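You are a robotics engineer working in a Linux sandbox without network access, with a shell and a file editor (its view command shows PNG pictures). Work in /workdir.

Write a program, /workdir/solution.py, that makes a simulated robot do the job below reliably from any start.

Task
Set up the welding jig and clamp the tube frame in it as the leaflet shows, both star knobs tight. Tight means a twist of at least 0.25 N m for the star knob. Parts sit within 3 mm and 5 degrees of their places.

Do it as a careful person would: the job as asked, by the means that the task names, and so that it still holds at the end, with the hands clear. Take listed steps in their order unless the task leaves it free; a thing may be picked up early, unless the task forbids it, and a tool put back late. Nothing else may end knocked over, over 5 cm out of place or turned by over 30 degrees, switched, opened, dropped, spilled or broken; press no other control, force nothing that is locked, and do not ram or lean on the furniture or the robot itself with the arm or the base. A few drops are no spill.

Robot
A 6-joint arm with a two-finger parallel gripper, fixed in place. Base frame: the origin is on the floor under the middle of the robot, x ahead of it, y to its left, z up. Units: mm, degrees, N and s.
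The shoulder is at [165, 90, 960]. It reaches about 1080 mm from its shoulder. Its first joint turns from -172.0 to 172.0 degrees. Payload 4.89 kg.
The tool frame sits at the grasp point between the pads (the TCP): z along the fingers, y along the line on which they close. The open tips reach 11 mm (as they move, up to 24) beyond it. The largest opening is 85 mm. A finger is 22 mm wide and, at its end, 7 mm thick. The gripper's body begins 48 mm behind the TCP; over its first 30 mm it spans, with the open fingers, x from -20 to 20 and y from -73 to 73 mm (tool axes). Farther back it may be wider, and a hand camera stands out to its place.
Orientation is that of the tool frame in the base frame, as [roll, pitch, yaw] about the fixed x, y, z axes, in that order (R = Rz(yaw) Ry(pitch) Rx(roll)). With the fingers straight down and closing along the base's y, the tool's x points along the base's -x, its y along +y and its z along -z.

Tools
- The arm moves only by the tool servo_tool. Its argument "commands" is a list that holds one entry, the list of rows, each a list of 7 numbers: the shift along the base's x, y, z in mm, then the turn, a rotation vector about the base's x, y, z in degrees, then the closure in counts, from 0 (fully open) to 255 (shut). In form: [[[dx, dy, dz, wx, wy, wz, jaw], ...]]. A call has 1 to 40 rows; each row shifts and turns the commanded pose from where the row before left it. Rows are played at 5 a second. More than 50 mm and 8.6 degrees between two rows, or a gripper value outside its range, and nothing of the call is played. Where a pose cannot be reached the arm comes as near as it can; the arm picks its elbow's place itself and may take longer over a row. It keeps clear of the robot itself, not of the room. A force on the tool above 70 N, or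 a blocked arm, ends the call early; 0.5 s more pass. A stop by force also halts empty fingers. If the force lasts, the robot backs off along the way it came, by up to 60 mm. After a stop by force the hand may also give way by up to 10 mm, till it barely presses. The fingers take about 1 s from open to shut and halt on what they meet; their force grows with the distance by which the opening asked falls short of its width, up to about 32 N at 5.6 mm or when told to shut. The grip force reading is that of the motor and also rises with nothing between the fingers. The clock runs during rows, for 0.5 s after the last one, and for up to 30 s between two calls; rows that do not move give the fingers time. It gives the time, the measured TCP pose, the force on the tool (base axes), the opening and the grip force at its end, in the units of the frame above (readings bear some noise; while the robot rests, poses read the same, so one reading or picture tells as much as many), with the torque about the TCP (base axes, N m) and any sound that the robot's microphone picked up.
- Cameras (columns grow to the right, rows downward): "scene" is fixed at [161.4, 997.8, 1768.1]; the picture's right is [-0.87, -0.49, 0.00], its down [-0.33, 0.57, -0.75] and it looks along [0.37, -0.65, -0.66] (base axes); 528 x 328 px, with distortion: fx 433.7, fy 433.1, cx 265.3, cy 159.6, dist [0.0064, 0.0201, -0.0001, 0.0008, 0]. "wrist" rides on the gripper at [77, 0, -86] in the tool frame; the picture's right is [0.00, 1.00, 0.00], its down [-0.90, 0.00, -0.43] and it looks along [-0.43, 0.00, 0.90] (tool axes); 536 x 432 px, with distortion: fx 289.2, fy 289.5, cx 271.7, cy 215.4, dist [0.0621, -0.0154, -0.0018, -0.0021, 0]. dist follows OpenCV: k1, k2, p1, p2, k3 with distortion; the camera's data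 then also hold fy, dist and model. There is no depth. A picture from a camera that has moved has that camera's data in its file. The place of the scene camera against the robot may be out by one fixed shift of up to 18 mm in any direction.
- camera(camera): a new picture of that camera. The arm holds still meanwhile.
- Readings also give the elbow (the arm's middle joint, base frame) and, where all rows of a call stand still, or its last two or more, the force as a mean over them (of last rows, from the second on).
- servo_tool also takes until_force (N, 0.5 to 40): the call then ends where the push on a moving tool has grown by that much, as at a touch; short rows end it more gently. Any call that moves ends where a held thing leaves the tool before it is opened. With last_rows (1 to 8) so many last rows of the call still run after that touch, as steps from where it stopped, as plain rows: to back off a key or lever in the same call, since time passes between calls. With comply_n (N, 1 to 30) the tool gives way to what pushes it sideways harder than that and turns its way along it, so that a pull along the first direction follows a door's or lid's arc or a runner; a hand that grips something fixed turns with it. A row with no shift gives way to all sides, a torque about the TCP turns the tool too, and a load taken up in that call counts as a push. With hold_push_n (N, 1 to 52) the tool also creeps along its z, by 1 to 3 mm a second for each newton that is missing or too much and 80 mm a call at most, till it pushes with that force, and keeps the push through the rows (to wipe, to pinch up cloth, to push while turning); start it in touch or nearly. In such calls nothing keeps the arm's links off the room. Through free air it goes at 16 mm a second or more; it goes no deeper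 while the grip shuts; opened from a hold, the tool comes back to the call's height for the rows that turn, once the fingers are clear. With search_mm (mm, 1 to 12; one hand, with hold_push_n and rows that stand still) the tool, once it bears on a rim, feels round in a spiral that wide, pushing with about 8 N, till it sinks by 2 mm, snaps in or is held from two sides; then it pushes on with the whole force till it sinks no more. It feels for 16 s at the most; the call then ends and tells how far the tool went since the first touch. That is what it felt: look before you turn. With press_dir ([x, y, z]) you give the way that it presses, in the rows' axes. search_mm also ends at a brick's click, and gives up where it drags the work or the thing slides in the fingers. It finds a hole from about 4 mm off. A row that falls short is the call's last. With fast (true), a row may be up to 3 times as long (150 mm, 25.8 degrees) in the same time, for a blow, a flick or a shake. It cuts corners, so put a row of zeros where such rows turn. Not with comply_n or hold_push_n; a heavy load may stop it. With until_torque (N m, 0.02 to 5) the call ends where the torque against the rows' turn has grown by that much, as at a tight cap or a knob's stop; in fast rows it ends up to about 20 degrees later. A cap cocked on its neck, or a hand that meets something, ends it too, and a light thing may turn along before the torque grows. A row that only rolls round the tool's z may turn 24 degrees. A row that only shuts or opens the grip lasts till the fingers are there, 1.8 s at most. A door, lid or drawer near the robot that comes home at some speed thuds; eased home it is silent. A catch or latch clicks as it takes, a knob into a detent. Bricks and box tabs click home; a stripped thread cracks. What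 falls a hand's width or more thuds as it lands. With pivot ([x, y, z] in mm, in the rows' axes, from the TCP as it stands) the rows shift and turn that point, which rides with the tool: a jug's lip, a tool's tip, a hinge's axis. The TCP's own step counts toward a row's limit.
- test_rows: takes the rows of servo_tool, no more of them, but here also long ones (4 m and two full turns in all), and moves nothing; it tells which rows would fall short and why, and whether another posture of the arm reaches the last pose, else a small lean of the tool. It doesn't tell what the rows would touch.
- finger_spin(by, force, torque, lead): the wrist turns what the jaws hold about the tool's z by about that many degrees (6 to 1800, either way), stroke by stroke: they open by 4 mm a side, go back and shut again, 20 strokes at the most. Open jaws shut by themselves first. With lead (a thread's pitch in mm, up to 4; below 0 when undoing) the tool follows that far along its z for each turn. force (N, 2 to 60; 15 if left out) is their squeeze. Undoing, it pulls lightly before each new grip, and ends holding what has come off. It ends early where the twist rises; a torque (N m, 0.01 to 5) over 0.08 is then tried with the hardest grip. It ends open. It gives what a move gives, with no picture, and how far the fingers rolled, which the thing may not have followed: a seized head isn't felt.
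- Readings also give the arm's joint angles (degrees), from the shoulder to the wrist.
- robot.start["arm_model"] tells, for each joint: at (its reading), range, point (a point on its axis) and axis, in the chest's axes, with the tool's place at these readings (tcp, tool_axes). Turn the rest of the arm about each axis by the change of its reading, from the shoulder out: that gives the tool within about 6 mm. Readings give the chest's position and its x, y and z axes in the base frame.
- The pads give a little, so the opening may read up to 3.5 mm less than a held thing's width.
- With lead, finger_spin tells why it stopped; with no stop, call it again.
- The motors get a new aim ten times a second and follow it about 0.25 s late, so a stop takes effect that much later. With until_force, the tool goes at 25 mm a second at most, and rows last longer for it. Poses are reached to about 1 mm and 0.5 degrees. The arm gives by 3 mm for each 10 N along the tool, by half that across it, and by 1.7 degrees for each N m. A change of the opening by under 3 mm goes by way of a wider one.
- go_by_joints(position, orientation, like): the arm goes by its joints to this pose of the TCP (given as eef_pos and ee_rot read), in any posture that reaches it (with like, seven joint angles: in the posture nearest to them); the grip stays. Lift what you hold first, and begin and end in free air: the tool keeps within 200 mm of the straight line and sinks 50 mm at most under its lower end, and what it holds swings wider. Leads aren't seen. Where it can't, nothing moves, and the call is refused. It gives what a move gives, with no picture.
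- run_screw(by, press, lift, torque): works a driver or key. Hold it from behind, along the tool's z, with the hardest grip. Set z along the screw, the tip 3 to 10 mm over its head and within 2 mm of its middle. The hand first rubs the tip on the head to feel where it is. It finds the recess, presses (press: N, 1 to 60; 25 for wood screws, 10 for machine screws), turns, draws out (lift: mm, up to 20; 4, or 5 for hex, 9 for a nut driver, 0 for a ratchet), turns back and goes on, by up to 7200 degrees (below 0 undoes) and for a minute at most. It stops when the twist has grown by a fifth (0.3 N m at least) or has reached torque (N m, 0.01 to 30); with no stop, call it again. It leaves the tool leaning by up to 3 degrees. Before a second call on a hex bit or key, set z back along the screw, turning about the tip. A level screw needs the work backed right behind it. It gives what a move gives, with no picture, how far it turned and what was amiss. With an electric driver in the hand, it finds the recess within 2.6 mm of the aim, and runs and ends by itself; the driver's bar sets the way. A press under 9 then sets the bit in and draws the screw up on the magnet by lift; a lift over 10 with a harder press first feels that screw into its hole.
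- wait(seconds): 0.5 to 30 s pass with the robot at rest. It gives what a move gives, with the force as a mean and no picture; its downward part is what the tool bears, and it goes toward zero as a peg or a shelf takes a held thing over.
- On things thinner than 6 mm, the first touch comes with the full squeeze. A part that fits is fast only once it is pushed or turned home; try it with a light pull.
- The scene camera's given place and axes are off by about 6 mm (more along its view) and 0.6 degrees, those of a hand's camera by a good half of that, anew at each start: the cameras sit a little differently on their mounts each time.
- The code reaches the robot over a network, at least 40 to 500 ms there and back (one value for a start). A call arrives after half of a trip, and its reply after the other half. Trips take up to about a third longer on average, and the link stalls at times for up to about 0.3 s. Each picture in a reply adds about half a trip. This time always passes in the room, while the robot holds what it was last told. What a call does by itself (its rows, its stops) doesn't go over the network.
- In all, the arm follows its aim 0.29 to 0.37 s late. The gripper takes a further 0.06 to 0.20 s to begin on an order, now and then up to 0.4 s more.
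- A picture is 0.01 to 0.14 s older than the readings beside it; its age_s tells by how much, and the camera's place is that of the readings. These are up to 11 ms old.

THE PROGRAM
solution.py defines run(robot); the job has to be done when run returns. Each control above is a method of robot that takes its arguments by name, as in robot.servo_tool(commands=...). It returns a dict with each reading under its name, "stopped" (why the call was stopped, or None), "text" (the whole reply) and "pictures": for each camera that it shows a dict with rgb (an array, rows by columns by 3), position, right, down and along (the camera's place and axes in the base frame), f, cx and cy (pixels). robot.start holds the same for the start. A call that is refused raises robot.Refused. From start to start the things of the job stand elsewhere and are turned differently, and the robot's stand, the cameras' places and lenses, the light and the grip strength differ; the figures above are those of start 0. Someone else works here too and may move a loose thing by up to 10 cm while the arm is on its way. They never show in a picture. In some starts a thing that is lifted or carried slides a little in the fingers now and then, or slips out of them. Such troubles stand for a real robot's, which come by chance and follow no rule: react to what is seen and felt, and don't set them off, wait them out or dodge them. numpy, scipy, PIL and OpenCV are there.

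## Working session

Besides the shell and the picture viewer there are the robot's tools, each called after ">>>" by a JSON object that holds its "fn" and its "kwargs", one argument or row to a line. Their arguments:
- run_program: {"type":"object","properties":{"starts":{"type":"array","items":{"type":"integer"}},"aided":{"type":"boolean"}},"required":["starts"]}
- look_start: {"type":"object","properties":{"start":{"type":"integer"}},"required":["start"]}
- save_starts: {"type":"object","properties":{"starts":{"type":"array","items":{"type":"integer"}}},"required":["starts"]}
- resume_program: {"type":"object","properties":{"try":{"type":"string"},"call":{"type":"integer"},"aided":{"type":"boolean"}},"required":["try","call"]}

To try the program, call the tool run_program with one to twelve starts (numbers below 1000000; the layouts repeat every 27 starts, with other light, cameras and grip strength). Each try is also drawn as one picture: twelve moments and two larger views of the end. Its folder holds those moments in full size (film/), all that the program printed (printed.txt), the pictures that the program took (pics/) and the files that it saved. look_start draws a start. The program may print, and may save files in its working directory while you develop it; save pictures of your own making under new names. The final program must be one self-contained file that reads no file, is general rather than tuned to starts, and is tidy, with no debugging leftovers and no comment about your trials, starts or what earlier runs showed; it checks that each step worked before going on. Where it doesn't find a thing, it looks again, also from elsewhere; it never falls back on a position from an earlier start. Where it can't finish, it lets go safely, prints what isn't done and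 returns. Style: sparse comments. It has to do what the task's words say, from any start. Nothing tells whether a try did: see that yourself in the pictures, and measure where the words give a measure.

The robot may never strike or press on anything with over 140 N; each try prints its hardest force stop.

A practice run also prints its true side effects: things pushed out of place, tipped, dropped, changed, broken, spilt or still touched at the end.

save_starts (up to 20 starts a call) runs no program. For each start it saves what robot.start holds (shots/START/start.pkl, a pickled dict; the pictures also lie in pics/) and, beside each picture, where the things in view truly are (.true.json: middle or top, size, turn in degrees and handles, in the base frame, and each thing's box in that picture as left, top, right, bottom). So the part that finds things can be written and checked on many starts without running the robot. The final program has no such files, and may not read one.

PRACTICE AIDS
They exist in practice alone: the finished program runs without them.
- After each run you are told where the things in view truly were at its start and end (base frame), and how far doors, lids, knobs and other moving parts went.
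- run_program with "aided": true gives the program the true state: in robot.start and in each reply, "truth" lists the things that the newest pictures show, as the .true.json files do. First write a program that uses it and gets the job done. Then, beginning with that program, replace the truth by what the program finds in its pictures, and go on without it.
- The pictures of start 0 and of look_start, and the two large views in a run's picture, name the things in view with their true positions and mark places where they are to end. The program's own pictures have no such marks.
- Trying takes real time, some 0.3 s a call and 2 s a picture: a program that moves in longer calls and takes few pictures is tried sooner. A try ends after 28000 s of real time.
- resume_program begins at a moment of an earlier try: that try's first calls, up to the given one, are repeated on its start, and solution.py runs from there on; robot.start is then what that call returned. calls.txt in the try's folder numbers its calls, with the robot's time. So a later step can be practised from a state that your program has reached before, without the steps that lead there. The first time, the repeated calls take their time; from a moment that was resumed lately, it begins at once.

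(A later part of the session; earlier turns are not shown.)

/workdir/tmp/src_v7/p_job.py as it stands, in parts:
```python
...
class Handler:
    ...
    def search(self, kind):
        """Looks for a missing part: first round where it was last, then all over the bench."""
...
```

```bash
cd /workdir && cat src/c_kinds.py; cat dev.py | head -150; cat devtail.py
```

```text
def lathe(*profile):
    """Convex block turned from (radius, height) pairs."""
    return np.vstack([ring(radius, z) for radius, z in profile])


def border(corners, z, spacing=3.0):
    """Points along the closed polygon with these corners."""
    corners = np.c_[corners, np.full(len(corners), z)]
    return np.vstack([np.linspace(a, b, int(np.linalg.norm(b - a) / spacing) + 2)[1:-1]
                      for a, b in zip(corners, np.roll(corners, -1, 0))])


def skin(blocks, spacing):
    """Points spread over the surface of these convex blocks."""
    points = []
    for block in blocks:
        for a, b, c in block[ConvexHull(block).simplices]:
            n = int(max(np.linalg.norm(b - a), np.linalg.norm(c - a), np.linalg.norm(c - b)) / spacing * 1.5) + 1
            i, j = np.nonzero(np.add.outer(np.arange(n + 1), np.arange(n + 1)) <= n)
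            points.append(a + np.outer(i / n, b - a) + np.outer(j / n, c - a))
    points = np.vstack(points)
    return points[np.unique(np.round(points / spacing), axis=0, return_index=True)[1]]


class Kind:
    """A rigid shape made of convex blocks. Its origin is in the middle of its underside, as it is mounted."""

    def __init__(self, name, colour, blocks, period=0.0, tips=(), rims=(), spacing=3.0):
        self.name, self.colour, self.blocks = name, colour, blocks
        self.period, self.rims = period, rims
        self.cloud = skin(blocks, spacing)
        self.corners = np.vstack(blocks)
        self.low, self.high = self.corners.min(0), self.corners.max(0)
        self.height, self.long = self.high[2], self.high[0] > 50
        self.middle, self.radius = (self.low + self.high) / 2, np.linalg.norm(self.high - self.low) / 2
        shrink = np.maximum(1 - 9 / (self.high - self.low), 0.5)
        self.core = self.middle + (np.random.default_rng(0).permutation(self.cloud)[:80] - self.middle) * shrink
        self.bounds = [block.min(0) for block in blocks], [block.max(0) for block in blocks]
        self.planes = [np.unique(ConvexHull(block).equations.round(6), axis=0) for block in blocks]
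        self.rests = [np.eye(3)] + [turn(axis, degrees) for axis, degrees in tips]


def tube(name, length):
    """A mitred square tube along x, with its long face toward +y."""
    ends = [box((-half, half), (y,), (0, 25)) for half, y in ((length / 2, 12.5), (length / 2 - 25, -12.5))]
    top = border([(length / 2, 12.5), (-length / 2, 12.5), (25 - length / 2, -12.5), (length / 2 - 25, -12.5)], 25)
    return Kind(name, "steel", [np.vstack(ends)], 360.0, [(X, 90), (X, -90)], [top])


def star_blocks():
    lobe = np.vstack([lathe((5.0, 13), (5.0, 26)) + [15, 0, 0], box((6,), (-10, 10), (13, 26))])
    return [lathe((11, 0), (11, 13)), lathe((16, 13), (16, 26))] + [lobe @ turn(UP, 60 * i).T for i in range(6)]


X, Y = np.eye(3)[:2]
SHANK = 20.0
STOP = Kind("stop pin", "brass", [lathe((6.5, 0), (7.75, 2), (7.75, 20)), lathe((12.4, 20), (12.4, 49.5), (10.2, 52))],
            tips=[(Y, 90), (Y, 180)], rims=[ring(10.2, 52, 36)])
LOCATOR = Kind("locating pin", "steel", [lathe((6.5, 0), (7.8, 2), (7.8, 20)), lathe((11, 20), (11, 24)),
                                         lathe((5.7, 24), (5.7, 64), (4.2, 66))],
               tips=[(Y, 97)], rims=[ring(4.2, 66), ring(11, 24, 36)])
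BARREL = Kind("hinge barrel", "rust", [lathe((11.5, 0), (11.5, 22))], tips=[(Y, 90)],
              rims=[ring(6.25, 22, 36), ring(11.5, 22, 36)])
WASHER = Kind("washer", "steel", [lathe((12, 0), (12, 10))], tips=[(Y, 90)], rims=[ring(5.6, 10, 36), ring(12, 10, 36)])
KNOB = Kind("star knob", "knob", star_blocks(), 60.0, [(X, 90), (X, 62), (X, 180)], rims=[ring(9, 26.5, 48)])
CLAMP = Kind("bridge clamp", "red", [box((-85, 85), (-12.5, 12.5), (0, 12))], 180.0, [(X, 90)],
             [ring(5.6, 12, 48), border([(85, 12.5), (-85, 12.5), (-85, -12.5), (85, -12.5)], 12)])
LONG_TUBE, SHORT_TUBE = tube("long tube", 274.0), tube("short tube", 174.0)
TUBES = (LONG_TUBE, SHORT_TUBE)
ONE_WAY_UP = (STOP, LOCATOR, KNOB)


def places(names, z):
    return [Pose(hole_at(name) + z * UP) for name in names]


# The leaflet's steps in their order, with each part's place in the jig's frame.
PLACES = {
    STOP: places(("E2", "E6", "D1", "B7", "A2", "A6"), -SHANK),
    LONG_TUBE: [Pose(75 * level(yaw), turn(UP, yaw - 90)) for yaw in (0, 180)],
    SHORT_TUBE: [Pose(125 * level(yaw), turn(UP, yaw - 90)) for yaw in (90, 270)],
    LOCATOR: places(("C2", "C6"), -SHANK),
    BARREL: places(("C2", "C6"), 4),
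    CLAMP: places(STUDS, 25),
    WASHER: places(STUDS, 37),
    KNOB: places(STUDS, 47),
}
KINDS = tuple(PLACES)
# How far above its place each kind first meets what takes it.
ENTRY = {STOP: 20, LOCATOR: 22, BARREL: 42, CLAMP: 30, WASHER: 18, KNOB: 8, LONG_TUBE: 32, SHORT_TUBE: 32}

PLATE = Kind("plate", None, [box((-125, 125), (-175, 175), (-PLATE_HEIGHT, 0)),
                             box((-20, 20), (-200, 200), (-PLATE_HEIGHT, -PLATE_HEIGHT + 10))], spacing=5.0)
BENCH_TOP = Kind("bench top", None, [box(*WORK_AREA, (-PLATE_HEIGHT - 1, -PLATE_HEIGHT))], spacing=100.0)
STUD = Kind("stud", None, [lathe((5, 0), (5, 55))])
RACK = Kind("rack", "blue", [box((-47, 47), (-98, 98), (0, 22))], 180.0, spacing=4.0)
SHEET = box((-3, 3), (-215, 215), (0, 305)) @ turn(Y, 31).T
LEAFLET = Kind("leaflet", None, [SHEET, box((0, 200), (-215, 215), (0, 4))], spacing=10.0)


@dataclass(eq=False)
class Thing:
    kind: Kind
    pose: Pose
    quality: float = 0.0
    askew: bool = False

    @property
    def centre(self):
        return self.pose(self.kind.middle)

    @property
    def top(self):
        return self.pose(self.kind.corners)[:, 2].max()

    @property
    def bottom(self):
        return self.pose(self.kind.corners)[:, 2].min()

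    @property
    def upright(self):
        return self.pose.R[2, 2] > 0.98

    def blocks(self):
        return [self.pose(block) for block in self.kind.blocks]

    def cloud(self):
        return self.pose(self.kind.cloud)

    def covers(self, point, margin=0.0):
        """Whether the point lies over this thing's footprint."""
        local = self.pose.inverse()(point)
        return np.all((local > self.kind.low - margin)[:2] & (local < self.kind.high + margin)[:2])

    def gap(self, points, most=10.0):
        """About the least distance from these points to the thing, counted up to most."""
        x, y, z = self.pose.R.T @ (points - self.pose.p).T
        for planes, low, high in zip(self.kind.planes, *self.kind.bounds):
            near = np.flatnonzero((z > low[2] - most) & (z < high[2] + most) & (y > low[1] - most) & (y < high[1] + most)
                                  & (x > low[0] - most) & (x < high[0] + most))
            if len(near):
                most = min(most, (planes[:, :3] @ [x[near], y[near], z[near]] + planes[:, 3:]).max(0).min())
        return most

    def hides(self, eye, points):
        """Which of the points lie behind this thing, seen from eye."""
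        back = self.pose.inverse()
        eye, points = back(eye), back(points)
        hidden = np.zeros(len(points), bool)
        for planes in self.kind.planes:
            gap = planes[:, :3] @ eye + planes[:, 3] + 0.3
            rate = (points - eye) @ planes[:, :3].T
            meet = -gap / np.where(np.abs(rate) < 1e-9, 1e-9, rate)
            hidden |= np.where(rate < 0, meet, 0).max(1) < np.minimum(np.where(rate >= 0, meet, 1).min(1), 1)
        return hidden

    def rims(self, view):
        """Points on the edges of the top face, their pixels and the outward normals there."""
        points = [self.pose(rim) for rim in self.kind.rims]
        pixels = [view.project(rim) for rim in points]
        return np.vstack(points), np.vstack(pixels), np.vstack([outward_normals(rim) for rim in pixels])

    def contours(self, view):
        """The silhouette, and the edges of the top face or of its twin underneath if that faces the camera."""
        facing = unit(view.pose.p - self.centre) @ self.pose.R[:, 2]
        if facing < -0.2 and self.kind not in ONE_WAY_UP:
            return Thing(self.kind, self.pose @ Pose(self.kind.height * UP, turn(Y, 180))).contours(view)
        if facing < 0.2 or not self.kind.rims:
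            return self.outline(view)
        return tuple(np.vstack(pair) for pair in zip(self.outline(view), self.rims(view)))

    def outline(self, view, spacing=2.5):
        """Points on the thing's silhouette in this view, their pixels and the outward normals there."""
        hulls, points, normals, owner = [], [], [], []
        for block in self.blocks():
            pixels = view.project(block)
            order = cv2.convexHull(pixels.astype(np.float32), returnPoints=False)[:, 0]
            corners, flat = block[order], pixels[order]
            sides = np.roll(flat, -1, 0) - flat
            outward = unit(np.c_[sides[:, 1], -sides[:, 0]])
            run = np.r_[0, np.cumsum(np.linalg.norm(sides, axis=1) + 1e-9)]
            at = np.linspace(0, run[-1], int(np.clip(run[-1] / spacing, 12, 160)), endpoint=False)
            side = np.searchsorted(run, at, "right") - 1
            share = (at - run[side]) / (run[side + 1] - run[side])
            points.append(corners[side] + share[:, None] * (np.roll(corners, -1, 0) - corners)[side])
            normals.append(outward[side])
            owner.append(np.full(len(at), len(hulls)))
            hulls.append((outward, np.sum(outward * flat, 1)))
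        points, normals, owner = np.vstack(points), np.vstack(normals), np.concatenate(owner)
        pixels = view.project(points)
        keep = np.ones(len(points), bool)
        for i, (outward, offsets) in enumerate(hulls):
            keep &= (owner == i) | (((pixels + normals) @ outward.T - offsets).max(1) > 0)
        return points[keep], pixels[keep], normals[keep]
import glob,pickle,json,cv2,numpy as np,time
for _f in sorted(glob.glob('/workdir/src/[a-y]_*.py')): exec(compile(open(_f).read(),_f,'exec'))
from sheet import sheet
import os
RD=lambda d: f'data/{d}' if os.path.exists(f'data/{d}') else f'runs/{d}'
def tool_of(r): return Pose(np.array(r['eef_pos'],float),Rotation.from_euler('xyz',r['ee_rot'],degrees=True).as_matrix())
def pload(f):
    c=json.load(open(f.replace('.png','.json'))); c['rgb']=cv2.imread(f)[:,:,::-1].copy(); return c
def vload(f,mount=np.zeros(6),opening=85): return View(pload(f),mount,opening)
def wr(d): return sorted(glob.glob(f'{RD(d)}/pics/*wrist.png'),key=lambda f:int(f.split('/')[-1].split('_')[0]))
def bgr(v): return np.ascontiguousarray(v.rgb[:,:,::-1].astype(np.uint8))
def cont(im,m,c=(0,255,0)): cv2.drawContours(im,cv2.findContours(m.astype(np.uint8),cv2.RETR_LIST,cv2.CHAIN_APPROX_NONE)[0],-1,c,1); return im
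def load_survey(d):
    L=pickle.load(open(f'{RD(d)}/log.pkl','rb'))
    return Pose(L['jig'][0],turn(UP,L['jig'][1])),[vload(f,L['mount']) for f in wr(d)[-18:]],L
SURV=[d.split('/')[-1] for d in sorted(glob.glob('data/010_*'))]
TN={'stop pin':'stop pin','long tube':'long frame tube','short tube':'short frame tube','locating pin':'locating pin','hinge barrel':'hinge barrel','bridge clamp':'bridge clamp','washer':'thick washer','star knob':'star knob'}
def overlay(v,things,c=(0,255,0)):
    im=cv2.resize(bgr(v),None,fx=2,fy=2,interpolation=cv2.INTER_CUBIC)
    for t in things:
        if v.frames(t.cloud()).any():
            for p in t.outline(v,3)[1]:
                q=(p*2+.5).round().astype(int)
                if 0<=q[0]<im.shape[1]-1 and 0<=q[1]<im.shape[0]-1: im[q[1]:q[1]+2,q[0]:q[0]+2]=c
    return im
_t=open('/workdir/devtail.py').read()
exec(_t[_t.index('def _unpack'):_t.index('_REC = None')])
def rec(d): return pickle.load(open(f'{RD(d)}/rec.pkl','rb'))
def looks(d,tag=None):
    """(call, view, bench, held, state, stack) of each look after the survey"""
    R=rec(d)
    cams=[R['n0']+i+1 for i,c in enumerate(R['calls']) if c[0]=='camera']; files=wr(d)[1:] if not R['n0'] else wr(d)[-len(cams):]
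    for n,st,stack in R['notes']:
        if tag and not any(t in stack for t in tag.split('|')): continue
        f=files[cams.index(n)] if n in cams[:len(files)] else ''
        if os.path.exists(f): yield n,vload(f,np.array(st['mount']),st['opening']),_bench(st),_unpack(st['held']),st,stack
def crop(im,c,w,h):
    x,y=int(np.clip(c[0]-w//2,0,im.shape[1]-w)),int(np.clip(c[1]-h//2,0,im.shape[0]-h)); return im[y:y+h,x:x+w].copy()
def label(im,s): cv2.putText(im,s,(4,16),0,.55,(0,255,255),1,cv2.LINE_AA); return im
def at(d,n):
    for x in looks(d):
        if x[0]==n: return x
def evid(B,v,c):
    m=B.evidence(v)[c]; return cv2.cvtColor(((m+1)*127).astype(np.uint8),cv2.COLOR_GRAY2BGR)
def half(im): return cv2.resize(im,None,fx=.5,fy=.5,interpolation=cv2.INTER_AREA)
def truth(d):
    k=int(d.split('start')[1])%27; T={}
    for f in glob.glob(f'shots/{k}/pics/*.true.json')+glob.glob(f'shots/{k+27}/pics/*.true.json'):
        for t in json.load(open(f))['things']: T[(t['name'],round(t['centre'][0]/8),round(t['centre'][1]/8))]=t
    return list(T.values())
def terr(t,T):
    c=[np.linalg.norm((t.centre-x['centre'])[:2]) for x in T if x['name']==TN[t.kind.name]]
    return min(c) if c else -1
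def survey_views(d):
    R=rec(d); st=R['states'][min(R['states'])]; n=min(R['states'])
    k=sum(c[0]=='camera' for c in R['calls'][:n]); return [vload(f,np.array(st['mount'])) for f in wr(d)[1:k+1]],_bench(st)

import re
def events(d):
    """each observe call of a run: dict(n, what, views (lazy), bench (lazy), target, result)"""
    R=rec(d); cams=[R['n0']+i+1 for i,c in enumerate(R['calls']) if c[0]=='camera']; files=dict(zip(cams,wr(d)[1:]))
    notes={n:(st,stack) for n,st,stack in R['notes']}
    out=[];pend=[];ctx=None
    for l in open(RD(d)+'/log.txt'):
        n,_,r=l.strip().partition(' ')
        if not n.isdigit(): continue
        n=int(n)
        if r.startswith(('> study','> inspect','> search')): ctx=r[2:]; pend=[]
        elif r=='cam': pend.append(n)
        elif r.startswith('< observe') and pend and pend[-1] in notes:
            what=ctx.split()[0]; m=re.match(r'\w+ ([a-z ]+)@\[([^\]]*)\]',ctx)
            out.append(dict(d=d,n=n,what=what,cams=[(k,files[k],notes[k][0]) for k in pend if k in notes],target=m and (m[1],np.array(eval(m[2]))),result=r[10:]))
            pend=[]
            if what=='study': ctx='search'
    return out
def setup(e):
    V=[vload(f,np.array(st['mount']),st['opening']) for _,f,st in e['cams']]; B=_bench(e['cams'][-1][2]); focus=None
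    if e['target']:
        c=[t for t in B.loose if t.kind.name==e['target'][0] and np.linalg.norm(t.centre-e['target'][1])<1]
        if c: focus=c[0]
        if c and e['what']=='study': B.loose.remove(focus)
    return V,B,focus
def event(d,n): return next(e for e in events(d) if e['n']==n)
show,bench_of,unpack=_show,_bench,_unpack


import pickle as _pk, time as _time, traceback as _tb, base64 as _b64
class Recorder:
    def __init__(s, robot, n0=0):
        s.r, s.start, s.Refused, s.n, s.calls, s.n0 = robot, robot.start, robot.Refused, n0, [], n0
        s.f = open('log.txt', 'w', buffering=1); s.states = {}; s.notes = []
    def __getattr__(s, name):
        def call(**k):
            r = getattr(s.r, name)(**k); s.n += 1
            s.calls.append((name, k, {a: b for a, b in r.items() if a != 'pictures'}))
            if name == 'camera': s.say('cam')
            else:
                rows = np.array(k['commands'][0]) if 'commands' in k else np.zeros((0, 7))
                o = ' '.join(f'{a}={b}' for a, b in k.items() if a != 'commands')
                s.say(f"{name[:5]} n{len(rows)} d{rows[:, :3].sum(0).round(1).tolist()} j{rows[-1, 6] if len(rows) else 0:.0f} {o} -> t{r['time']:.0f} {r['eef_pos']} {r['ee_rot']} F{r['force']} M{r['moment']} o{r['opening']} {r['stopped'] or ''}"
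                      + (' ' + repr(r['text'][:700]) if name == 'finger_spin' or 'search_mm' in k or 'sound' in r['text'] else ''))
            return r
        return call
    def say(s, *a): print(s.n, *a, file=s.f)
def _pack(t): return t and (t.kind.name, t.pose.p, t.pose.R, t.askew)
def _state(job):
    a, b = job.arm, job.bench
    return dict(mount=a.mount, bias=a.bias, jaw=a.jaw, aim=(a.aim.p, a.aim.R), pose=(a.pose.p, a.pose.R), opening=a.opening, jig=(b.jig.p, b.jig.R), wood=b.wood, rack=_pack(b.rack), leaflet=_pack(b.leaflet),
                loose=[_pack(t) for t in b.loose], mounted=[_pack(t) for t in b.mounted], held=_pack(job.held), width=job.width,
                last_seen={k.name: v for k, v in job.last_seen.items()}, unchecked=[b.mounted.index(t) for t in job.unchecked], unknown=[_pack(t) for t in b.unknown])
def _unpack(t): return t and Thing({k.name: k for k in KINDS + (RACK, LEAFLET)}[t[0]], Pose(np.array(t[1]), np.array(t[2])), askew=len(t) > 3 and t[3])
def _bench(st):
    b = Bench(Pose(*map(np.array, st['jig'])), np.array(st['wood'])); b.rack, b.leaflet = _unpack(st['rack']), _unpack(st['leaflet'])
    if b.rack: b.solids.append(b.rack)
    b.loose, b.mounted = [_unpack(t) for t in st['loose']], [_unpack(t) for t in st['mounted']]
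    return b
def _show(x):
    if isinstance(x, Thing): return f'{x.kind.name}@{x.centre.round(1).tolist()}' + ('' if x.upright else f'ax{x.pose.R[:, 2].round(2).tolist()}') + '~' * x.askew + (f'q{x.quality:.2f}' if x.quality else '')
    if isinstance(x, Pose): return str(x.p.round(1).tolist())
    if isinstance(x, Kind): return x.name
    if isinstance(x, Plan): return f'plan(c{x.cost:.1f} t{np.degrees(np.arccos(min(-x.pick.R[2, 2], 1))):.0f},{np.degrees(np.arccos(min(-x.put.R[2, 2], 1))):.0f} w{x.grip.width:.0f}{"X" * int(x.grip.across[2] > .9)} o{x.open_to_pick:.0f},{x.open_to_leave:.0f})'
    if isinstance(x, View): return 'view'
    if isinstance(x, np.ndarray): return str(x.round(2).tolist())
    if isinstance(x, float): return f'{x:.2f}'
    if isinstance(x, (list, tuple)): return '[' + ', '.join(map(_show, x)) + ']'
    return str(x)[:60]
_REC = None; _JOB = None
def _trace(owner, name):
    f = getattr(owner, name) if owner else globals()[name]
    def g(*a, **k):
        global _JOB
        if owner in (Job, Handler): _JOB = a[0]
        if name in ('advance', 'recover', 'stand_clear'):
            _REC.states.setdefault(_REC.n, _state(a[0]))
            if name != 'advance' or not a[0].unchecked: _dump()
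        if name == 'stand_clear': _REC.say('END', [round(float(max(a[0].errors(t))), 1) for t in a[0].bench.mounted if t.kind.long])
        if name == 'look' and _JOB: _REC.notes.append((_REC.n + 1, _state(_JOB), [x.name for x in _tb.extract_stack() if x.name != 'g'][-4:]))
        if owner in (Job, Handler): _REC.say('>', name, *map(_show, a[1:]))
        try: r = f(*a, **k)
        except Trouble as e: _REC.say('!', name, e); raise
        if r is not None and name != 'look': _REC.say('<', name, _show(r))
        return r
    setattr(owner, name, g) if owner else globals().__setitem__(name, g)
for _c in (Job, Handler):
    for _n in list(vars(_c)):
        if callable(getattr(_c, _n)) and _n not in ('__init__', 'travel', 'overview', 'put', 'holding', 'check_hold', 'over', 'open_places', 'misfits', 'pictures', 'withdraw'): _trace(_c, _n)
_trace(None, 'seat_on_jig')
_INJECT = {}
_travel = Handler.travel
def _drop_travel(self, goal):
    if self.held and self.holding() and _tb.extract_stack()[-3].name == 'g' and _tb.extract_stack()[-2].name == 'insert':
        key = int(abs(sum(_REC.start.get('scene_at') or _REC.r.start['pictures']['scene']['position'])) * 10 + .5)
        rng = _REC.__dict__.setdefault('rng', np.random.default_rng(key + _INJECT.get('seed', 0)))
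        todo = _INJECT.get(key, {}).get(self.held.kind.name, [])
        far = todo.pop(0) if todo else 0
        if far == 'in': _REC.drop_in = True
        elif isinstance(far, tuple):
            shift = (self.bench.jig([far[0], far[1], 0]) - goal(self.held.centre)) * [1, 1, 0]
            pose = self.planner.raised(goal.moved(shift), self.held)
            if len(far) > 2: pose = Pose(pose.p, turn(UP, far[2]) @ pose.R)
            _travel(self, pose); _REC.say('INJECT', self.held.kind.name, far); self.arm.fingers(self.width + 14); self.arm.fingers(0)
            raise Trouble('injected drop')
        elif far:
            way = self.planner.way(goal, self.held); poses = self.arm.route(way[:-1], 20); k = len(self.arm.route(way[:1], 20))
            n = int(np.clip(k + rng.random() * far / 20 if far > 0 else len(poses) + (.25 + .75 * rng.random()) * far / 20, min(k, len(poses) - 1), len(poses) - 1))
            _REC.say('INJECT', self.held.kind.name)
            if n > 30: self.arm.play(poses[:n - 10]); poses, n = poses[n - 10:], 10
            rows = [np.r_[b.p - a.p, turn_between(a.R, b.R), 255 if i < n - 1 else np.clip((85.2 - self.width - 12) / .337, 0, 255)].tolist() for i, (a, b) in enumerate(zip([self.arm.aim] + poses, poses[:n + 2]))]
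            self.arm.note(_REC.servo_tool(commands=[rows[:40]])); self.arm.aim = self.arm.pose; self.arm.fingers(self.width + 12); self.arm.fingers(0)
            raise Trouble('injected drop')
    _travel(self, goal)
Handler.travel = _drop_travel
_lower = Handler.lower
def _drop_lower(self, tool, above, beyond):
    if _REC.__dict__.pop('drop_in', 0):
        self.arm.go(tool.moved((above + 3) * UP), step=10); _REC.say('INJECT', self.held.kind.name, 'in'); self.arm.fingers(self.width + 12); self.arm.go(self.arm.aim.moved(45 * UP)); self.arm.fingers(0)
        raise Trouble('injected drop')
    return _lower(self, tool, above, beyond)
Handler.lower = _drop_lower
_trace(Arm, 'look'); _trace(Bench, 'observe'); _trace(None, 'jig_offset'); _trace(None, 'seat_in_fingers')
def _dump(): _pk.dump(dict(calls=_REC.calls, states=_REC.states, notes=_REC.notes, n0=_REC.n0, start={a: b for a, b in _REC.start.items() if a != 'pictures'}), open('rec.pkl', 'wb'))
_RESUMES = []
_run = run
def run(robot):
    global _REC, explore
    _RESUME = min(_RESUMES, key=lambda r: abs(r['key'] - robot.start['time'])) if _RESUMES and robot.start['time'] > 1 else None
    if _RESUME: print('resume', _RESUME['src'], _RESUME['key'], robot.start['time'])
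    _REC = Recorder(robot, _RESUME['n'] if _RESUME else 0)
    if _RESUME:
        _REC.start = dict(_RESUME['start'])
        def explore(arm):
            st = _RESUME['state']
            arm.mount, arm.bias, arm.jaw, arm.opening = np.array(st['mount']), np.array(st['bias']), st['jaw'], st['opening']
            arm.aim, arm.pose = Pose(*map(np.array, st['aim'])), Pose(*map(np.array, st['pose']))
            return _bench(st)
        init = Job.__init__
        def init2(self, arm, bench):
            init(self, arm, bench); self.held = _unpack(_RESUME['state']['held']); self.width = _RESUME['state'].get('width', 20)
            self.last_seen = {k: np.array(v) for k in KINDS for n, v in _RESUME['state'].get('last_seen', {}).items() if n == k.name}
            self.unchecked = {bench.mounted[i]: 1.5 for i in _RESUME['state'].get('unchecked', [])}
            for t in bench.mounted: self.goals[t] = min(PLACES[t.kind], key=lambda p: np.linalg.norm(bench.jig(p.p) - t.pose.p))
        Job.__init__ = init2
        do = Job.do
        def do2(self):
            try: exec(_RESUME.get('pre', ''), globals(), dict(self=self)); self.recover()
            except Trouble: 
                try: self.recover()
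                except Trouble: pass
            return do(self)
        Job.do = do2
    try: _run(_REC)
    except Exception: print(_tb.format_exc()[-300:]); _REC.say(_tb.format_exc())
    finally: _dump(); print('calls', _REC.n, 'cpu', round(_time.process_time()))
```

```bash
cd /workdir && awk '$1>=492 && $1<=512' runs/021_start118/log.txt | cut -c1-900
```

```text
492 servo n2 d[0.0, 0.0, 0.0] j253  -> t1037 [665.0, 471.4, 773.1] [179.8, 0.0, -146.8] F[0.0, -0.3, 0.1] M[-0.01, -0.03, -0.02] o36.3 
492 < grip True
492 < take plan(c0.3 t0,0 w37 o51,45)
492 > insert plan(c0.3 t0,0 w37 o51,45)
493 servo n34 d[85.2, -471.6, 108.2] j253  -> t1045 [751.5, -0.6, 880.8] [-179.6, 0.0, 164.9] F[0.3, -0.6, -0.5] M[0.0, -0.02, 0.03] o36.3 
493 > aim_load plan(c0.3 t0,0 w37 o51,45)
494 cam
494 < seat_in_fingers [0.7, 0.0, 33.2]
494 < jig_offset [-0.01, -0.18, 0.0]
494 < aim_load [750.5, -0.4, 852.6]
494 > lower [750.5, -0.4, 852.6] 10 12
495 servo n2 d[0.1, -0.2, -18.9] j253 until_force=8 -> t1047 [750.7, 0.4, 862.5] [-179.8, -0.4, 164.9] F[0.0, 0.8, 0.4] M[0.0, 0.01, -0.01] o36.3 
496 servo n2 d[0.2, -1.0, -0.4] j253  -> t1048 [751.4, -0.2, 862.4] [179.9, 0.3, 164.9] F[0.7, 0.1, -0.9] M[0.0, 0.01, 0.03] o36.3 
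497 servo n2 d[-0.5, -0.4, -0.3] j253  -> t1050 [750.9, -0.8, 861.3] [179.6, -0.2, 165.4] F[0.4, 2.2, -0.8] M[0.07, 0.01, 0.0] o36.3 
498 servo n2 d[0.0, 0.2, 0.8] j253  -> t1051 [750.8, -0.5, 862.2] [-179.7, 0.0, 164.9] F[0.3, 0.3, -0.2] M[0.03, -0.05, 0.01] o36.3 
499 servo n2 d[0.1, -0.1, -0.1] j253  -> t1052 [750.8, -1.6, 862.1] [-179.8, 0.0, 164.9] F[0.0, -0.1, -1.1] M[-0.02, 0.0, 0.0] o36.3 
500 servo n9 d[0.1, 1.0, -22.0] j253 until_force=8 -> t1054 [750.5, -0.2, 859.3] [179.7, -0.1, 165.0] F[-0.6, 2.9, -3.6] M[0.11, -0.04, 0.0] o36.3 stopped in row 3: the force on the tool changed by as much as was asked; the commanded pose now lies on the row's line, as far along as the tool got
500 < lower 7.20
500 < insert [750.5, -0.4, 852.6]
500 > tighten [750.5, -0.4, 852.6]
501 finge n0 d[0.0, 0.0, 0.0] j0 by=1800 lead=1.5 force=15 torque=0.45 -> t1076 [750.8, -2.3, 861.2] [180.0, -0.1, -165.0] F[0.5, 0.0, -0.5] M[0.01, 0.01, -0.02] o0.1 the grip shut on nothing 'time: 1076.4\neef_pos: [750.8, -2.3, 861.2]\nee_rot: [180.0, -0.1, -165.0]\nforce: [0.5, 0.0, -0.5]\nmean force: [0.01, 0.0, 0.18]\nmoment: [0.01, 0.01, -0.02]\nopening: 0.1\ngrip_force: 32.2\njoint angles: [-11.4, 35.0, 0.0, 86.5, 121.5, 90.0, -26.4]\nelbow: [300.7, -41.8, 1307.9]\nchest position: [-0.0, -0.1, 959.9]\nchest axes: [[1.0, 0.0, 0.0], [0.0, 1.0, 0.0], [0.0, 0.0, 1.0]]\nfingers rolled: 150.0\nstrokes: 2\nstopped: the grip shut on nothing'
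502 finge n0 d[0.0, 0.0, 0.0] j0 by=1800 lead=1.5 force=15 torque=0.45 -> t1079 [750.8, -2.3, 861.2] [180.0, -0.1, -165.0] F[0.8, 0.2, 0.5] M[0.02, -0.02, 0.0] o0.1 the jaws are shut, and hold nothing 'time: 1078.9\neef_pos: [750.8, -2.3, 861.2]\nee_rot: [180.0, -0.1, -165.0]\nforce: [0.8, 0.2, 0.5]\nmean force: [-0.1, 0.03, 0.01]\nmoment: [0.02, -0.02, 0.0]\nopening: 0.1\ngrip_force: 31.9\njoint angles: [-11.4, 35.0, 0.0, 86.5, 121.5, 90.0, -26.4]\nelbow: [300.7, -41.8, 1307.9]\nchest position: [-0.0, -0.1, 959.9]\nchest axes: [[1.0, 0.0, 0.0], [0.0, 1.0, 0.0], [0.0, 0.0, 1.0]]\nfingers rolled: 0.0\nstrokes: 0\nstopped: the jaws are shut, and hold nothing'
503 finge n0 d[0.0, 0.0, 0.0] j0 by=1800 lead=1.5 force=15 torque=0.45 -> t1081 [750.8, -2.3, 861.2] [180.0, -0.1, -165.0] F[-0.4, 0.5, -0.3] M[0.02, 0.03, 0.02] o0.1 the jaws are shut, and hold nothing 'time: 1081.3\neef_pos: [750.8, -2.3, 861.2]\nee_rot: [180.0, -0.1, -165.0]\nforce: [-0.4, 0.5, -0.3]\nmean force: [-0.03, 0.12, -0.03]\nmoment: [0.02, 0.03, 0.02]\nopening: 0.1\ngrip_force: 32.7\njoint angles: [-11.4, 35.0, 0.0, 86.5, 121.5, 90.0, -26.4]\nelbow: [300.7, -41.8, 1307.9]\nchest position: [-0.0, -0.1, 959.9]\nchest axes: [[1.0, 0.0, 0.0], [0.0, 1.0, 0.0], [0.0, 0.0, 1.0]]\nfingers rolled: 0.0\nstrokes: 0\nstopped: the jaws are shut, and hold nothing'
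504 finge n0 d[0.0, 0.0, 0.0] j0 by=1800 lead=1.5 force=15 torque=0.45 -> t1084 [750.8, -2.3, 861.2] [180.0, -0.1, -165.0] F[0.4, -1.2, -0.1] M[0.0, 0.0, 0.03] o0.1 the jaws are shut, and hold nothing 'time: 1083.8\neef_pos: [750.8, -2.3, 861.2]\nee_rot: [180.0, -0.1, -165.0]\nforce: [0.4, -1.2, -0.1]\nmean force: [0.13, -0.16, -0.01]\nmoment: [0.0, 0.0, 0.03]\nopening: 0.1\ngrip_force: 32.3\njoint angles: [-11.4, 35.0, 0.0, 86.5, 121.5, 90.0, -26.4]\nelbow: [300.7, -41.8, 1307.9]\nchest position: [-0.0, -0.1, 959.9]\nchest axes: [[1.0, 0.0, 0.0], [0.0, 1.0, 0.0], [0.0, 0.0, 1.0]]\nfingers rolled: 0.0\nstrokes: 0\nstopped: the jaws are shut, and hold nothing'
504 < tighten False
504 > enter star knob@[749.8, -0.1, 832.4]~ [0.0, 50.0, 47.0]
505 servo n2 d[0.0, 0.0, 0.0] j101  -> t1086 [750.8, -2.3, 861.2] [180.0, -0.1, -165.0] F[0.4, 0.0, 0.5] M[0.0, 0.0, -0.03] o51.7 
506 servo n4 d[0.1, 0.0, 30.0] j101  -> t1088 [750.3, -3.5, 890.6] [180.0, 0.0, -165.0] F[0.6, 0.6, 0.2] M[0.02, -0.02, 0.02] o51.7 
507 servo n2 d[0.0, 0.0, 45.0] j101  -> t1089 [751.2, -1.6, 936.1] [180.0, 0.0, -165.0] F[0.1, -0.2, 0.5] M[0.0, -0.02, -0.01] o51.7 
507 ! mount the star knob does not get tight
507 ! advance the star knob does not get tight
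507 > recover
507 > empty_hand
507 > search stop pin
507 > search long tube
507 > search short tube
507 > search locating pin
507 > search hinge barrel
507 > search bridge clamp
507 > search washer
507 > search star knob
507 > advance
507 > take_off star knob@[749.8, -0.1, 832.4]~
507 > grip star knob@[749.8, -0.1, 832.4]~ plan(c0.3 t0,0 w37 o51,45)
508 servo n4 d[-0.7, 2.0, -7.8] j101  -> t1091 [750.4, -0.0, 928.6] [180.0, -0.1, -180.0] F[-0.3, -0.1, -0.3] M[-0.01, -0.02, 0.04] o51.7 
509 servo n16 d[-0.1, -0.1, -75.2] j101 until_force=6 -> t1095 [749.8, -1.2, 853.2] [180.0, -0.1, -180.0] F[-0.1, 0.8, 0.5] M[-0.01, -0.02, 0.0] o51.7 
510 servo n2 d[0.4, 1.0, 0.0] j101  -> t1096 [750.7, 0.4, 852.6] [180.0, -0.1, -180.0] F[-0.5, -0.3, -0.4] M[0.0, 0.0, -0.05] o51.7 
511 servo n2 d[0.0, 0.0, 0.0] j253  -> t1098 [750.6, 0.3, 852.6] [180.0, -0.1, -180.0] F[0.8, 0.2, -0.1] M[0.0, -0.01, 0.0] o0.1 
512 servo n2 d[0.0, 0.0, 0.0] j101  -> t1101 [750.6, 0.3, 852.6] [180.0, -0.1, -180.0] F[0.0, 0.8, 0.5] M[0.0, 0.03, 0.0] o51.6 
```

```bash
cd /workdir && cat > t57.py <<'EOF'
import glob,re,sys
for f in sorted(glob.glob('runs/01[5-9]_*/log.txt')+glob.glob('runs/02*/log.txt')):
    L=open(f).read().split('\n'); kind=None
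    for i,l in enumerate(L):
        if '> mount' in l: kind='knob' in l
        if kind and '> tighten' in l:
            j=i
            while '< lower' not in L[j]: j-=1
            short=L[j].split()[-1]; F=re.search(r'F(\[.*?\]) M(\[.*?\]) o(\S+)',L[j-1])
            k=j
            while '< take' not in L[k]: k-=1
            sp=[]; m=i+1
            while '< tighten' not in L[m] and m<len(L)-1:
                x=re.search(r'-> t\S+ (\[.*?\])',L[m]); r=re.search(r'rolled[^0-9-]*(-?\d+)',L[m])
                sp.append((eval(x[1])[2] if x else None, r and r[1])); m+=1
            z0=re.search(r'-> t\S+ (\[.*?\])',L[j-1])
            print(f.split('/')[1],l.split()[0],short,F and F.groups(),L[k].split('take')[1],z0 and eval(z0[1])[2],sp,L[m].split()[-1:])
EOF
python t57.py | cut -c1-220 | tail -90
```

```text
015_start28 599 7.40 ('[-0.4, -0.3, 0.7]', '[-0.07, 0.0, 0.0]', '36.5')  plan(c0.3 t0,0 w37 o51,45) 860.6 [(857.4, '1050'), (855.6, '668')] ['True']
015_start28 667 7.20 ('[0.8, 0.2, 0.3]', '[0.02, -0.03, 0.01]', '36.1')  plan(c0.3 t0,0 w37 o51,45) 861.3 [(859.5, '1050'), (857.8, '667')] ['True']
015_start29 641 7.00 ('[-2.4, -3.3, -0.1]', '[-0.03, 0.02, 0.04]', '35.8')  plan(c0.3 t0,0 w37 o51,45) 859.9 [(858.2, '1060'), (856.0, '664')] ['True']
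015_start29 676 7.30 ('[-5.3, -1.7, 1.9]', '[0.0, 0.0, 0.05]', '35.9')  plan(c0.3 t0,0 w37 o51,45) 860.2 [(858.5, '1050'), (857.7, '664')] ['True']
015_start30 587 7.10 ('[-0.1, -0.3, 0.2]', '[0.04, 0.01, -0.03]', '36.0')  plan(c0.3 t0,0 w37 o51,45) 859.7 [(855.8, '1060'), (854.2, '663')] ['True']
015_start30 607 7.20 ('[-2.5, 0.3, 0.2]', '[0.05, -0.04, 0.02]', '35.8')  plan(c0.3 t0,0 w37 o51,45) 860.7 [(857.9, '1050'), (856.0, '663')] ['True']
015_start37 647 7.30 ('[-2.7, -2.0, 0.4]', '[-0.01, -0.01, -0.04]', '36.1')  plan(c0.3 t0,0 w37 o51,45) 860.9 [(858.1, '1050'), (856.2, '663')] ['True']
015_start37 688 7.20 ('[0.1, -0.4, -3.7]', '[-0.01, -0.02, -0.01]', '35.9')  plan(c0.3 t0,0 w37 o51,45) 860.3 [(856.6, '1060'), (854.9, '766')] ['True']
016_start23 645 7.29 ('[5.4, -1.9, -0.2]', '[0.07, 0.17, 0.01]', '36.0')  plan(c2.1 t0,0 w37 o51,45) 861.3 [(857.1, '1050'), (855.1, '662')] ['True']
016_start24 589 7.30 ('[-0.1, 0.2, -0.1]', '[-0.02, -0.01, -0.02]', '36.6')  plan(c0.3 t0,0 w37 o51,45) 861.2 [(857.3, '1050'), (854.7, '664')] ['True']
016_start24 610 7.10 ('[-0.6, -0.8, 1.0]', '[0.06, -0.04, 0.0]', '35.9')  plan(c0.3 t0,0 w37 o51,45) 861.0 [(858.6, '1050'), (856.8, '664')] ['True']
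016_start25 591 7.10 ('[-3.2, -0.2, -2.0]', '[0.08, 0.12, 0.03]', '35.9')  plan(c0.3 t0,0 w37 o51,45) 861.1 [(859.7, '1050'), (858.9, '741')] ['True']
016_start26 681 6.06 ('[0.9, -0.1, 1.8]', '[-0.05, 0.04, 0.0]', '35.9')  plan(c0.3 t0,0 w37 o51,45) 872.5 [(874.7, '330'), (874.7, '0'), (874.7, '0'), (874.7, '0')] ['False']
016_start26 715 7.30 ('[-0.4, 0.6, 0.3]', '[0.01, 0.07, 0.03]', '36.1')  plan(c0.3 t0,0 w37 o51,45) 861.1 [(858.4, '1050'), (856.4, '665')] ['True']
016_start26 732 7.20 ('[0.3, 0.8, 0.6]', '[0.04, -0.03, 0.03]', '35.8')  plan(c0.3 t0,0 w37 o51,45) 861.1 [(857.9, '1050'), (855.4, '664')] ['True']
016_start31 749 7.20 ('[0.7, 0.7, 1.1]', '[-0.04, 0.09, 0.03]', '36.2')  plan(c0.3 t0,0 w37 o51,45) 861.2 [(857.4, '1060'), (855.8, '667')] ['True']
016_start31 809 7.20 ('[0.7, 0.2, -0.8]', '[0.0, 0.0, 0.0]', '36.1')  plan(c0.3 t0,0 w37 o51,45) 861.5 [(858.5, '1050'), (857.1, '667')] ['True']
016_start32 796 7.30 ('[0.4, 1.1, 0.0]', '[0.0, 0.03, -0.05]', '36.0')  plan(c0.3 t0,0 w37 o51,45) 860.5 [(858.1, '1050'), (856.3, '666')] ['True']
016_start32 842 7.10 ('[-0.4, 0.4, 1.3]', '[0.02, 0.01, 0.0]', '36.0')  plan(c0.3 t0,0 w37 o51,45) 860.2 [(856.4, '1060'), (854.6, '666')] ['True']
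016_start33 662 7.40 ('[0.8, 0.6, 0.1]', '[-0.02, -0.04, 0.0]', '36.5')  plan(c0.3 t0,0 w37 o51,45) 860.8 [(857.8, '1050'), (856.2, '667')] ['True']
016_start33 683 7.30 ('[1.3, 0.2, -1.4]', '[-0.02, -0.02, -0.02]', '36.3')  plan(c0.3 t0,0 w37 o51,45) 860.7 [(857.7, '1050'), (856.6, '666')] ['True']
016_start36 618 7.50 ('[-0.2, 0.7, 1.0]', '[0.02, 0.02, 0.0]', '36.0')  plan(c0.3 t0,0 w37 o51,45) 861.3 [(858.6, '1050'), (856.8, '666')] ['True']
016_start39 558 7.10 ('[-0.1, 0.1, 1.1]', '[-0.04, -0.02, 0.02]', '36.0')  plan(c0.3 t0,0 w37 o51,45) 860.8 [(857.1, '1050'), (854.8, '665')] ['True']
016_start39 663 7.10 ('[0.5, -0.4, 0.1]', '[0.05, 0.02, 0.02]', '36.5')  plan(c0.3 t0,0 w37 o51,45) 860.7 [(856.9, '1050'), (854.6, '665')] ['True']
018_start10 801 7.20 ('[-0.3, 0.4, -0.1]', '[0.03, -0.03, -0.04]', '35.9')  plan(c0.3 t0,0 w37 o51,45) 860.9 [(857.6, '1050'), (855.8, '663')] ['True']
018_start11 817 7.21 ('[0.3, 0.0, 0.7]', '[-0.12, 0.02, 0.0]', '35.9')  plan(c0.3 t0,0 w37 o51,45) 860.2 [(856.5, '1050'), (853.3, '663')] ['True']
018_start11 839 7.30 ('[-0.5, -0.7, 0.8]', '[-0.03, -0.02, -0.01]', '36.2')  plan(c0.3 t0,0 w37 o51,45) 860.1 [(856.2, '1040'), (855.0, '663')] ['True']
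018_start2 778 7.10 ('[-2.1, -2.6, 0.4]', '[0.0, -0.03, 0.02]', '36.1')  plan(c0.3 t0,0 w37 o51,45) 860.5 [(858.0, '1060'), (855.7, '664')] ['True']
018_start2 817 7.40 ('[-0.5, 0.0, 1.0]', '[-0.02, 0.0, -0.01]', '35.9')  plan(c0.3 t0,0 w37 o51,45) 861.1 [(859.3, '1050'), (858.1, '664')] ['True']
018_start3 653 7.40 ('[0.9, -0.6, 0.2]', '[0.0, 0.01, 0.03]', '36.0')  plan(c0.3 t0,0 w37 o51,45) 861.5 [(857.9, '1060'), (854.9, '666')] ['True']
018_start3 673 6.80 ('[0.4, -1.2, -0.3]', '[0.08, -0.04, 0.03]', '35.9')  plan(c0.3 t0,0 w37 o51,45) 860.4 [(857.6, '1050'), (856.2, '666')] ['True']
018_start4 560 7.00 ('[0.0, 0.2, 0.7]', '[0.06, 0.11, -0.01]', '36.0')  plan(c0.3 t0,0 w37 o51,45) 860.3 [(858.1, '1060'), (857.0, '666')] ['True']
018_start5 672 7.40 ('[-0.4, 0.7, 0.5]', '[0.02, 0.02, 0.01]', '35.9')  plan(c0.3 t0,0 w37 o51,45) 862.4 [(858.8, '1050'), (856.7, '667')] ['True']
018_start5 714 7.30 ('[-0.6, -0.1, 1.1]', '[0.04, 0.04, -0.02]', '35.7')  plan(c0.3 t0,0 w37 o51,45) 860.3 [(857.0, '1060'), (855.1, '666')] ['True']
018_start6 657 7.40 ('[0.8, 0.7, -0.3]', '[0.01, -0.04, -0.01]', '36.2')  plan(c0.3 t0,0 w37 o51,45) 860.7 [(857.4, '1050'), (855.8, '666')] ['True']
018_start6 680 6.80 ('[0.0, 0.1, 1.4]', '[-0.01, 0.0, -0.03]', '36.1')  plan(c0.3 t0,0 w37 o51,45) 860.2 [(857.6, '1050'), (855.8, '666')] ['True']
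018_start7 721 7.20 ('[-1.3, -4.1, 1.2]', '[0.05, -0.02, 0.0]', '36.2')  plan(c0.3 t0,0 w37 o51,45) 861.4 [(856.7, '1050'), (855.1, '663')] ['True']
018_start7 744 7.20 ('[0.0, -0.9, -0.2]', '[0.01, -0.04, -0.01]', '35.9')  plan(c0.3 t0,0 w37 o51,45) 860.9 [(858.1, '1060'), (856.8, '663')] ['True']
018_start9 627 7.30 ('[0.6, 0.1, -0.3]', '[0.0, 0.01, 0.02]', '36.0')  plan(c0.3 t0,0 w37 o51,45) 860.7 [(858.7, '1050'), (855.9, '662')] ['True']
018_start9 738 7.60 ('[1.4, 2.3, 0.5]', '[-0.02, -0.03, 0.0]', '36.1')  plan(c0.3 t0,0 w37 o51,45) 861.7 [(857.6, '1040'), (854.9, '672')] ['True']
019_start100 653 10.10 ('[0.3, 0.6, 0.4]', '[-0.03, 0.0, -0.01]', '36.0')  plan(c0.3 t0,0 w37 o51,45) 863.5 [(860.1, '1060'), (858.6, '666')] ['True']
019_start100 676 7.00 ('[0.2, -1.2, -0.2]', '[-0.1, 0.04, -0.02]', '36.0')  plan(c0.7 t0,0 w37 o51,45) 861.1 [(857.8, '1050'), (856.6, '666')] ['True']
019_start101 486 7.30 ('[-0.3, -0.1, -0.9]', '[-0.03, 0.04, -0.02]', '36.2')  plan(c0.3 t0,0 w37 o51,45) 860.2 [(856.7, '1060'), (855.2, '666')] ['True']
019_start101 506 7.10 ('[0.3, -0.2, 0.1]', '[0.0, -0.03, 0.01]', '36.2')  plan(c1.0 t0,0 w37 o51,45) 861.5 [(858.6, '1050'), (856.6, '666')] ['True']
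019_start102 605 7.30 ('[-0.7, -0.2, 1.2]', '[0.03, -0.02, -0.02]', '35.8')  plan(c0.3 t0,0 w37 o51,45) 861.4 [(858.9, '1050'), (857.2, '661')] ['True']
019_start102 650 7.50 ('[2.5, 0.9, -0.8]', '[0.02, -0.09, 0.02]', '36.1')  plan(c0.3 t0,0 w37 o51,45) 861.2 [(858.2, '1050'), (856.9, '661')] ['True']
019_start105 597 7.20 ('[0.2, -3.1, 0.8]', '[-0.03, 0.06, 0.02]', '35.8')  plan(c0.3 t0,0 w37 o51,45) 860.7 [(857.2, '1050'), (854.7, '665')] ['True']
019_start105 618 7.20 ('[0.3, 0.2, -0.2]', '[-0.08, 0.08, -0.02]', '36.0')  plan(c0.3 t0,0 w37 o51,45) 860.9 [(856.5, '1050'), (854.4, '665')] ['True']
019_start106 554 7.00 ('[-0.3, 0.9, -0.1]', '[-0.01, 0.03, 0.04]', '35.8')  plan(c0.3 t0,0 w37 o51,45) 861.1 [(857.9, '1050'), (854.9, '664')] ['True']
019_start106 574 7.50 ('[-0.1, -0.3, 0.6]', '[0.03, 0.07, -0.02]', '36.3')  plan(c0.3 t0,0 w37 o51,45) 860.6 [(855.8, '1060'), (853.6, '665')] ['True']
019_start107 531 7.00 ('[0.0, -0.5, 0.0]', '[0.0, 0.02, 0.01]', '36.3')  plan(c0.3 t0,0 w37 o51,45) 861.7 [(858.6, '1050'), (857.7, '663')] ['True']
019_start107 548 7.30 ('[0.2, 0.5, -0.8]', '[0.02, -0.05, 0.02]', '35.9')  plan(c0.3 t0,0 w37 o51,45) 861.0 [(857.7, '1050'), (855.6, '663')] ['True']
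019_start108 458 7.20 ('[0.1, 0.3, -0.2]', '[-0.01, 0.04, 0.01]', '35.9')  plan(c0.3 t0,0 w37 o51,45) 861.3 [(858.3, '1060'), (856.0, '662')] ['True']
019_start108 498 7.20 ('[0.1, 0.1, 0.5]', '[-0.05, 0.03, 0.01]', '35.9')  plan(c0.3 t0,0 w37 o51,45) 861.7 [(857.5, '1050'), (855.7, '662')] ['True']
019_start109 557 6.70 ('[-0.1, 0.5, 0.3]', '[0.02, -0.02, -0.01]', '36.4')  plan(c0.3 t0,0 w37 o51,45) 860.6 [(857.6, '1050'), (856.2, '665')] ['True']
019_start109 576 7.20 ('[1.1, -0.1, 0.3]', '[0.01, 0.01, 0.0]', '35.9')  plan(c0.3 t0,0 w37 o51,45) 861.2 [(858.7, '1050'), (857.6, '665')] ['True']
019_start110 558 7.30 ('[-0.2, -0.4, 0.1]', '[-0.04, 0.07, -0.03]', '36.2')  plan(c0.3 t0,0 w37 o51,45) 860.6 [(856.4, '1060'), (854.2, '663')] ['True']
019_start110 601 7.10 ('[0.0, -0.2, 0.2]', '[-0.05, -0.01, 0.0]', '35.9')  plan(c0.3 t0,0 w37 o51,45) 861.0 [(857.6, '1050'), (855.7, '663')] ['True']
019_start111 484 7.00 ('[-0.4, -0.2, 0.7]', '[0.01, 0.06, 0.02]', '36.6')  plan(c0.3 t0,0 w37 o51,45) 859.3 [(855.1, '1060'), (853.0, '667')] ['True']
019_start111 505 7.30 ('[-0.1, -0.4, 0.4]', '[0.04, 0.0, 0.02]', '36.2')  plan(c0.3 t0,0 w37 o51,45) 861.4 [(857.8, '1050'), (856.9, '667')] ['True']
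020_start103 679 7.20 ('[-0.2, 0.9, 1.0]', '[-0.03, 0.06, -0.01]', '35.7')  plan(c0.3 t0,0 w37 o51,45) 860.3 [(857.1, '1060'), (855.3, '664')] ['True']
020_start103 700 7.20 ('[0.7, 0.4, 0.6]', '[0.01, 0.03, 0.06]', '36.1')  plan(c0.3 t0,0 w37 o51,45) 861.7 [(858.6, '1050'), (855.9, '664')] ['True']
020_start107 588 7.30 ('[2.4, 3.1, 0.4]', '[0.05, -0.03, 0.06]', '36.2')  plan(c0.3 t0,0 w37 o51,45) 860.5 [(857.1, '1050'), (855.7, '663')] ['True']
020_start107 610 7.40 ('[0.6, 0.5, 0.4]', '[-0.04, -0.03, -0.01]', '36.0')  plan(c0.3 t0,0 w37 o51,45) 861.1 [(856.7, '1050'), (854.7, '663')] ['True']
021_start112 453 7.30 ('[0.9, 0.3, 0.2]', '[-0.11, 0.07, 0.01]', '35.9')  plan(c0.3 t0,0 w37 o51,45) 860.5 [(856.7, '1060'), (855.4, '663')] ['True']
021_start112 492 7.10 ('[0.1, 0.3, -0.4]', '[0.0, 0.06, -0.01]', '36.4')  plan(c0.3 t0,0 w37 o51,45) 859.7 [(856.8, '1050'), (855.0, '663')] ['True']
021_start113 577 7.20 ('[-0.6, -0.6, 0.1]', '[-0.04, -0.02, -0.01]', '35.9')  plan(c0.3 t0,0 w37 o51,45) 860.6 [(857.9, '1050'), (856.3, '663')] ['True']
021_start113 622 6.90 ('[0.2, 1.3, 0.2]', '[-0.06, -0.04, -0.02]', '36.2')  plan(c0.3 t0,0 w37 o51,45) 859.4 [(855.3, '1060'), (855.1, '663')] ['True']
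021_start114 497 7.30 ('[0.0, -0.2, 0.1]', '[0.01, 0.01, 0.0]', '36.1')  plan(c0.3 t0,0 w37 o51,45) 861.0 [(857.7, '1050'), (856.5, '664')] ['True']
021_start114 516 7.00 ('[-0.8, -0.3, 1.5]', '[0.05, -0.03, -0.03]', '35.7')  plan(c0.3 t0,0 w37 o51,45) 860.8 [(858.1, '1050'), (856.6, '664')] ['True']
021_start115 547 7.30 ('[0.7, 0.1, -0.2]', '[-0.02, -0.02, 0.03]', '36.0')  plan(c0.3 t0,0 w37 o51,45) 861.0 [(857.3, '1050'), (855.7, '666')] ['True']
021_start115 584 7.40 ('[1.4, -0.1, 0.2]', '[-0.01, -0.02, 0.0]', '36.1')  plan(c0.3 t0,0 w37 o51,45) 861.4 [(858.4, '1060'), (856.8, '666')] ['True']
021_start116 604 7.30 ('[-1.0, 0.1, 0.2]', '[-0.01, -0.03, 0.02]', '36.6')  plan(c0.3 t0,0 w37 o51,45) 860.9 [(858.2, '1050'), (856.4, '664')] ['True']
021_start116 644 7.40 ('[0.8, -0.3, 1.0]', '[-0.03, 0.0, -0.03]', '35.8')  plan(c0.3 t0,0 w37 o51,45) 860.0 [(857.3, '1040'), (856.9, '664')] ['True']
021_start117 631 7.00 ('[-0.2, -0.3, 1.1]', '[-0.01, 0.04, -0.01]', '36.2')  plan(c0.3 t0,0 w37 o51,45) 860.3 [(857.3, '1050'), (856.0, '667')] ['True']
021_start117 676 7.10 ('[0.4, -0.7, 0.3]', '[-0.03, 0.02, -0.02]', '36.0')  plan(c0.3 t0,0 w37 o51,45) 860.3 [(858.6, '1040'), (857.2, '667')] ['True']
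021_start118 500 7.20 ('[-0.6, 2.9, -3.6]', '[0.11, -0.04, 0.0]', '36.3')  plan(c0.3 t0,0 w37 o51,45) 859.3 [(861.2, '150'), (861.2, '0'), (861.2, '0'), (861.2, '0')] ['False']
021_start118 669 7.20 ('[0.0, -0.6, 1.4]', '[-0.01, -0.02, 0.02]', '35.9')  plan(c0.4 t0,0 w37 o51,45) 860.5 [(857.0, '1050'), (854.7, '663')] ['True']
021_start119 489 7.10 ('[-0.2, 0.4, -0.2]', '[-0.01, -0.03, 0.0]', '36.1')  plan(c0.3 t0,0 w37 o51,45) 860.5 [(858.8, '1050'), (857.7, '662')] ['True']
021_start119 513 7.30 ('[1.9, 0.6, -0.3]', '[-0.07, 0.02, 0.0]', '35.8')  plan(c0.3 t0,0 w37 o51,45) 860.5 [(857.4, '1040'), (856.1, '672')] ['True']
021_start120 524 7.30 ('[0.8, -0.4, 1.1]', '[0.07, 0.01, 0.01]', '35.9')  plan(c0.3 t0,0 w37 o51,45) 860.2 [(856.3, '1050'), (855.2, '665')] ['True']
021_start120 571 7.40 ('[1.6, 1.7, 0.6]', '[-0.05, 0.01, 0.05]', '35.9')  plan(c0.3 t0,0 w37 o51,45) 861.0 [(857.3, '1050'), (854.2, '665')] ['True']
021_start121 556 7.10 ('[0.1, -0.1, 0.7]', '[-0.01, 0.01, -0.01]', '36.0')  plan(c0.3 t0,0 w37 o51,45) 860.3 [(857.1, '1050'), (855.2, '663')] ['True']
021_start121 602 8.60 ('[0.0, -0.3, 0.6]', '[0.02, -0.03, -0.04]', '36.3')  plan(c0.3 t0,0 w37 o51,45) 862.6 [(858.0, '1060'), (855.3, '721')] ['True']
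021_start122 482 7.30 ('[-0.8, 1.3, 1.0]', '[-0.06, 0.01, -0.01]', '36.1')  plan(c1.6 t0,0 w37 o51,45) 861.2 [(857.5, '1050'), (855.3, '666')] ['True']
021_start122 525 7.60 ('[-0.3, 0.5, 0.0]', '[-0.01, -0.03, 0.01]', '35.8')  plan(c0.3 t0,0 w37 o51,45) 860.5 [(858.0, '1050'), (855.9, '666')] ['True']
021_start123 719 7.30 ('[0.8, -0.3, 0.7]', '[0.02, 0.0, 0.02]', '36.0')  plan(c0.6 t0,0 w37 o51,45) 861.8 [(858.2, '1050'), (855.5, '662')] ['True']
021_start123 763 7.80 ('[-0.7, 0.3, 0.4]', '[0.01, 0.0, 0.0]', '36.2')  plan(c0.3 t0,0 w37 o51,45) 861.4 [(857.2, '1050'), (856.3, '672')] ['True']
```

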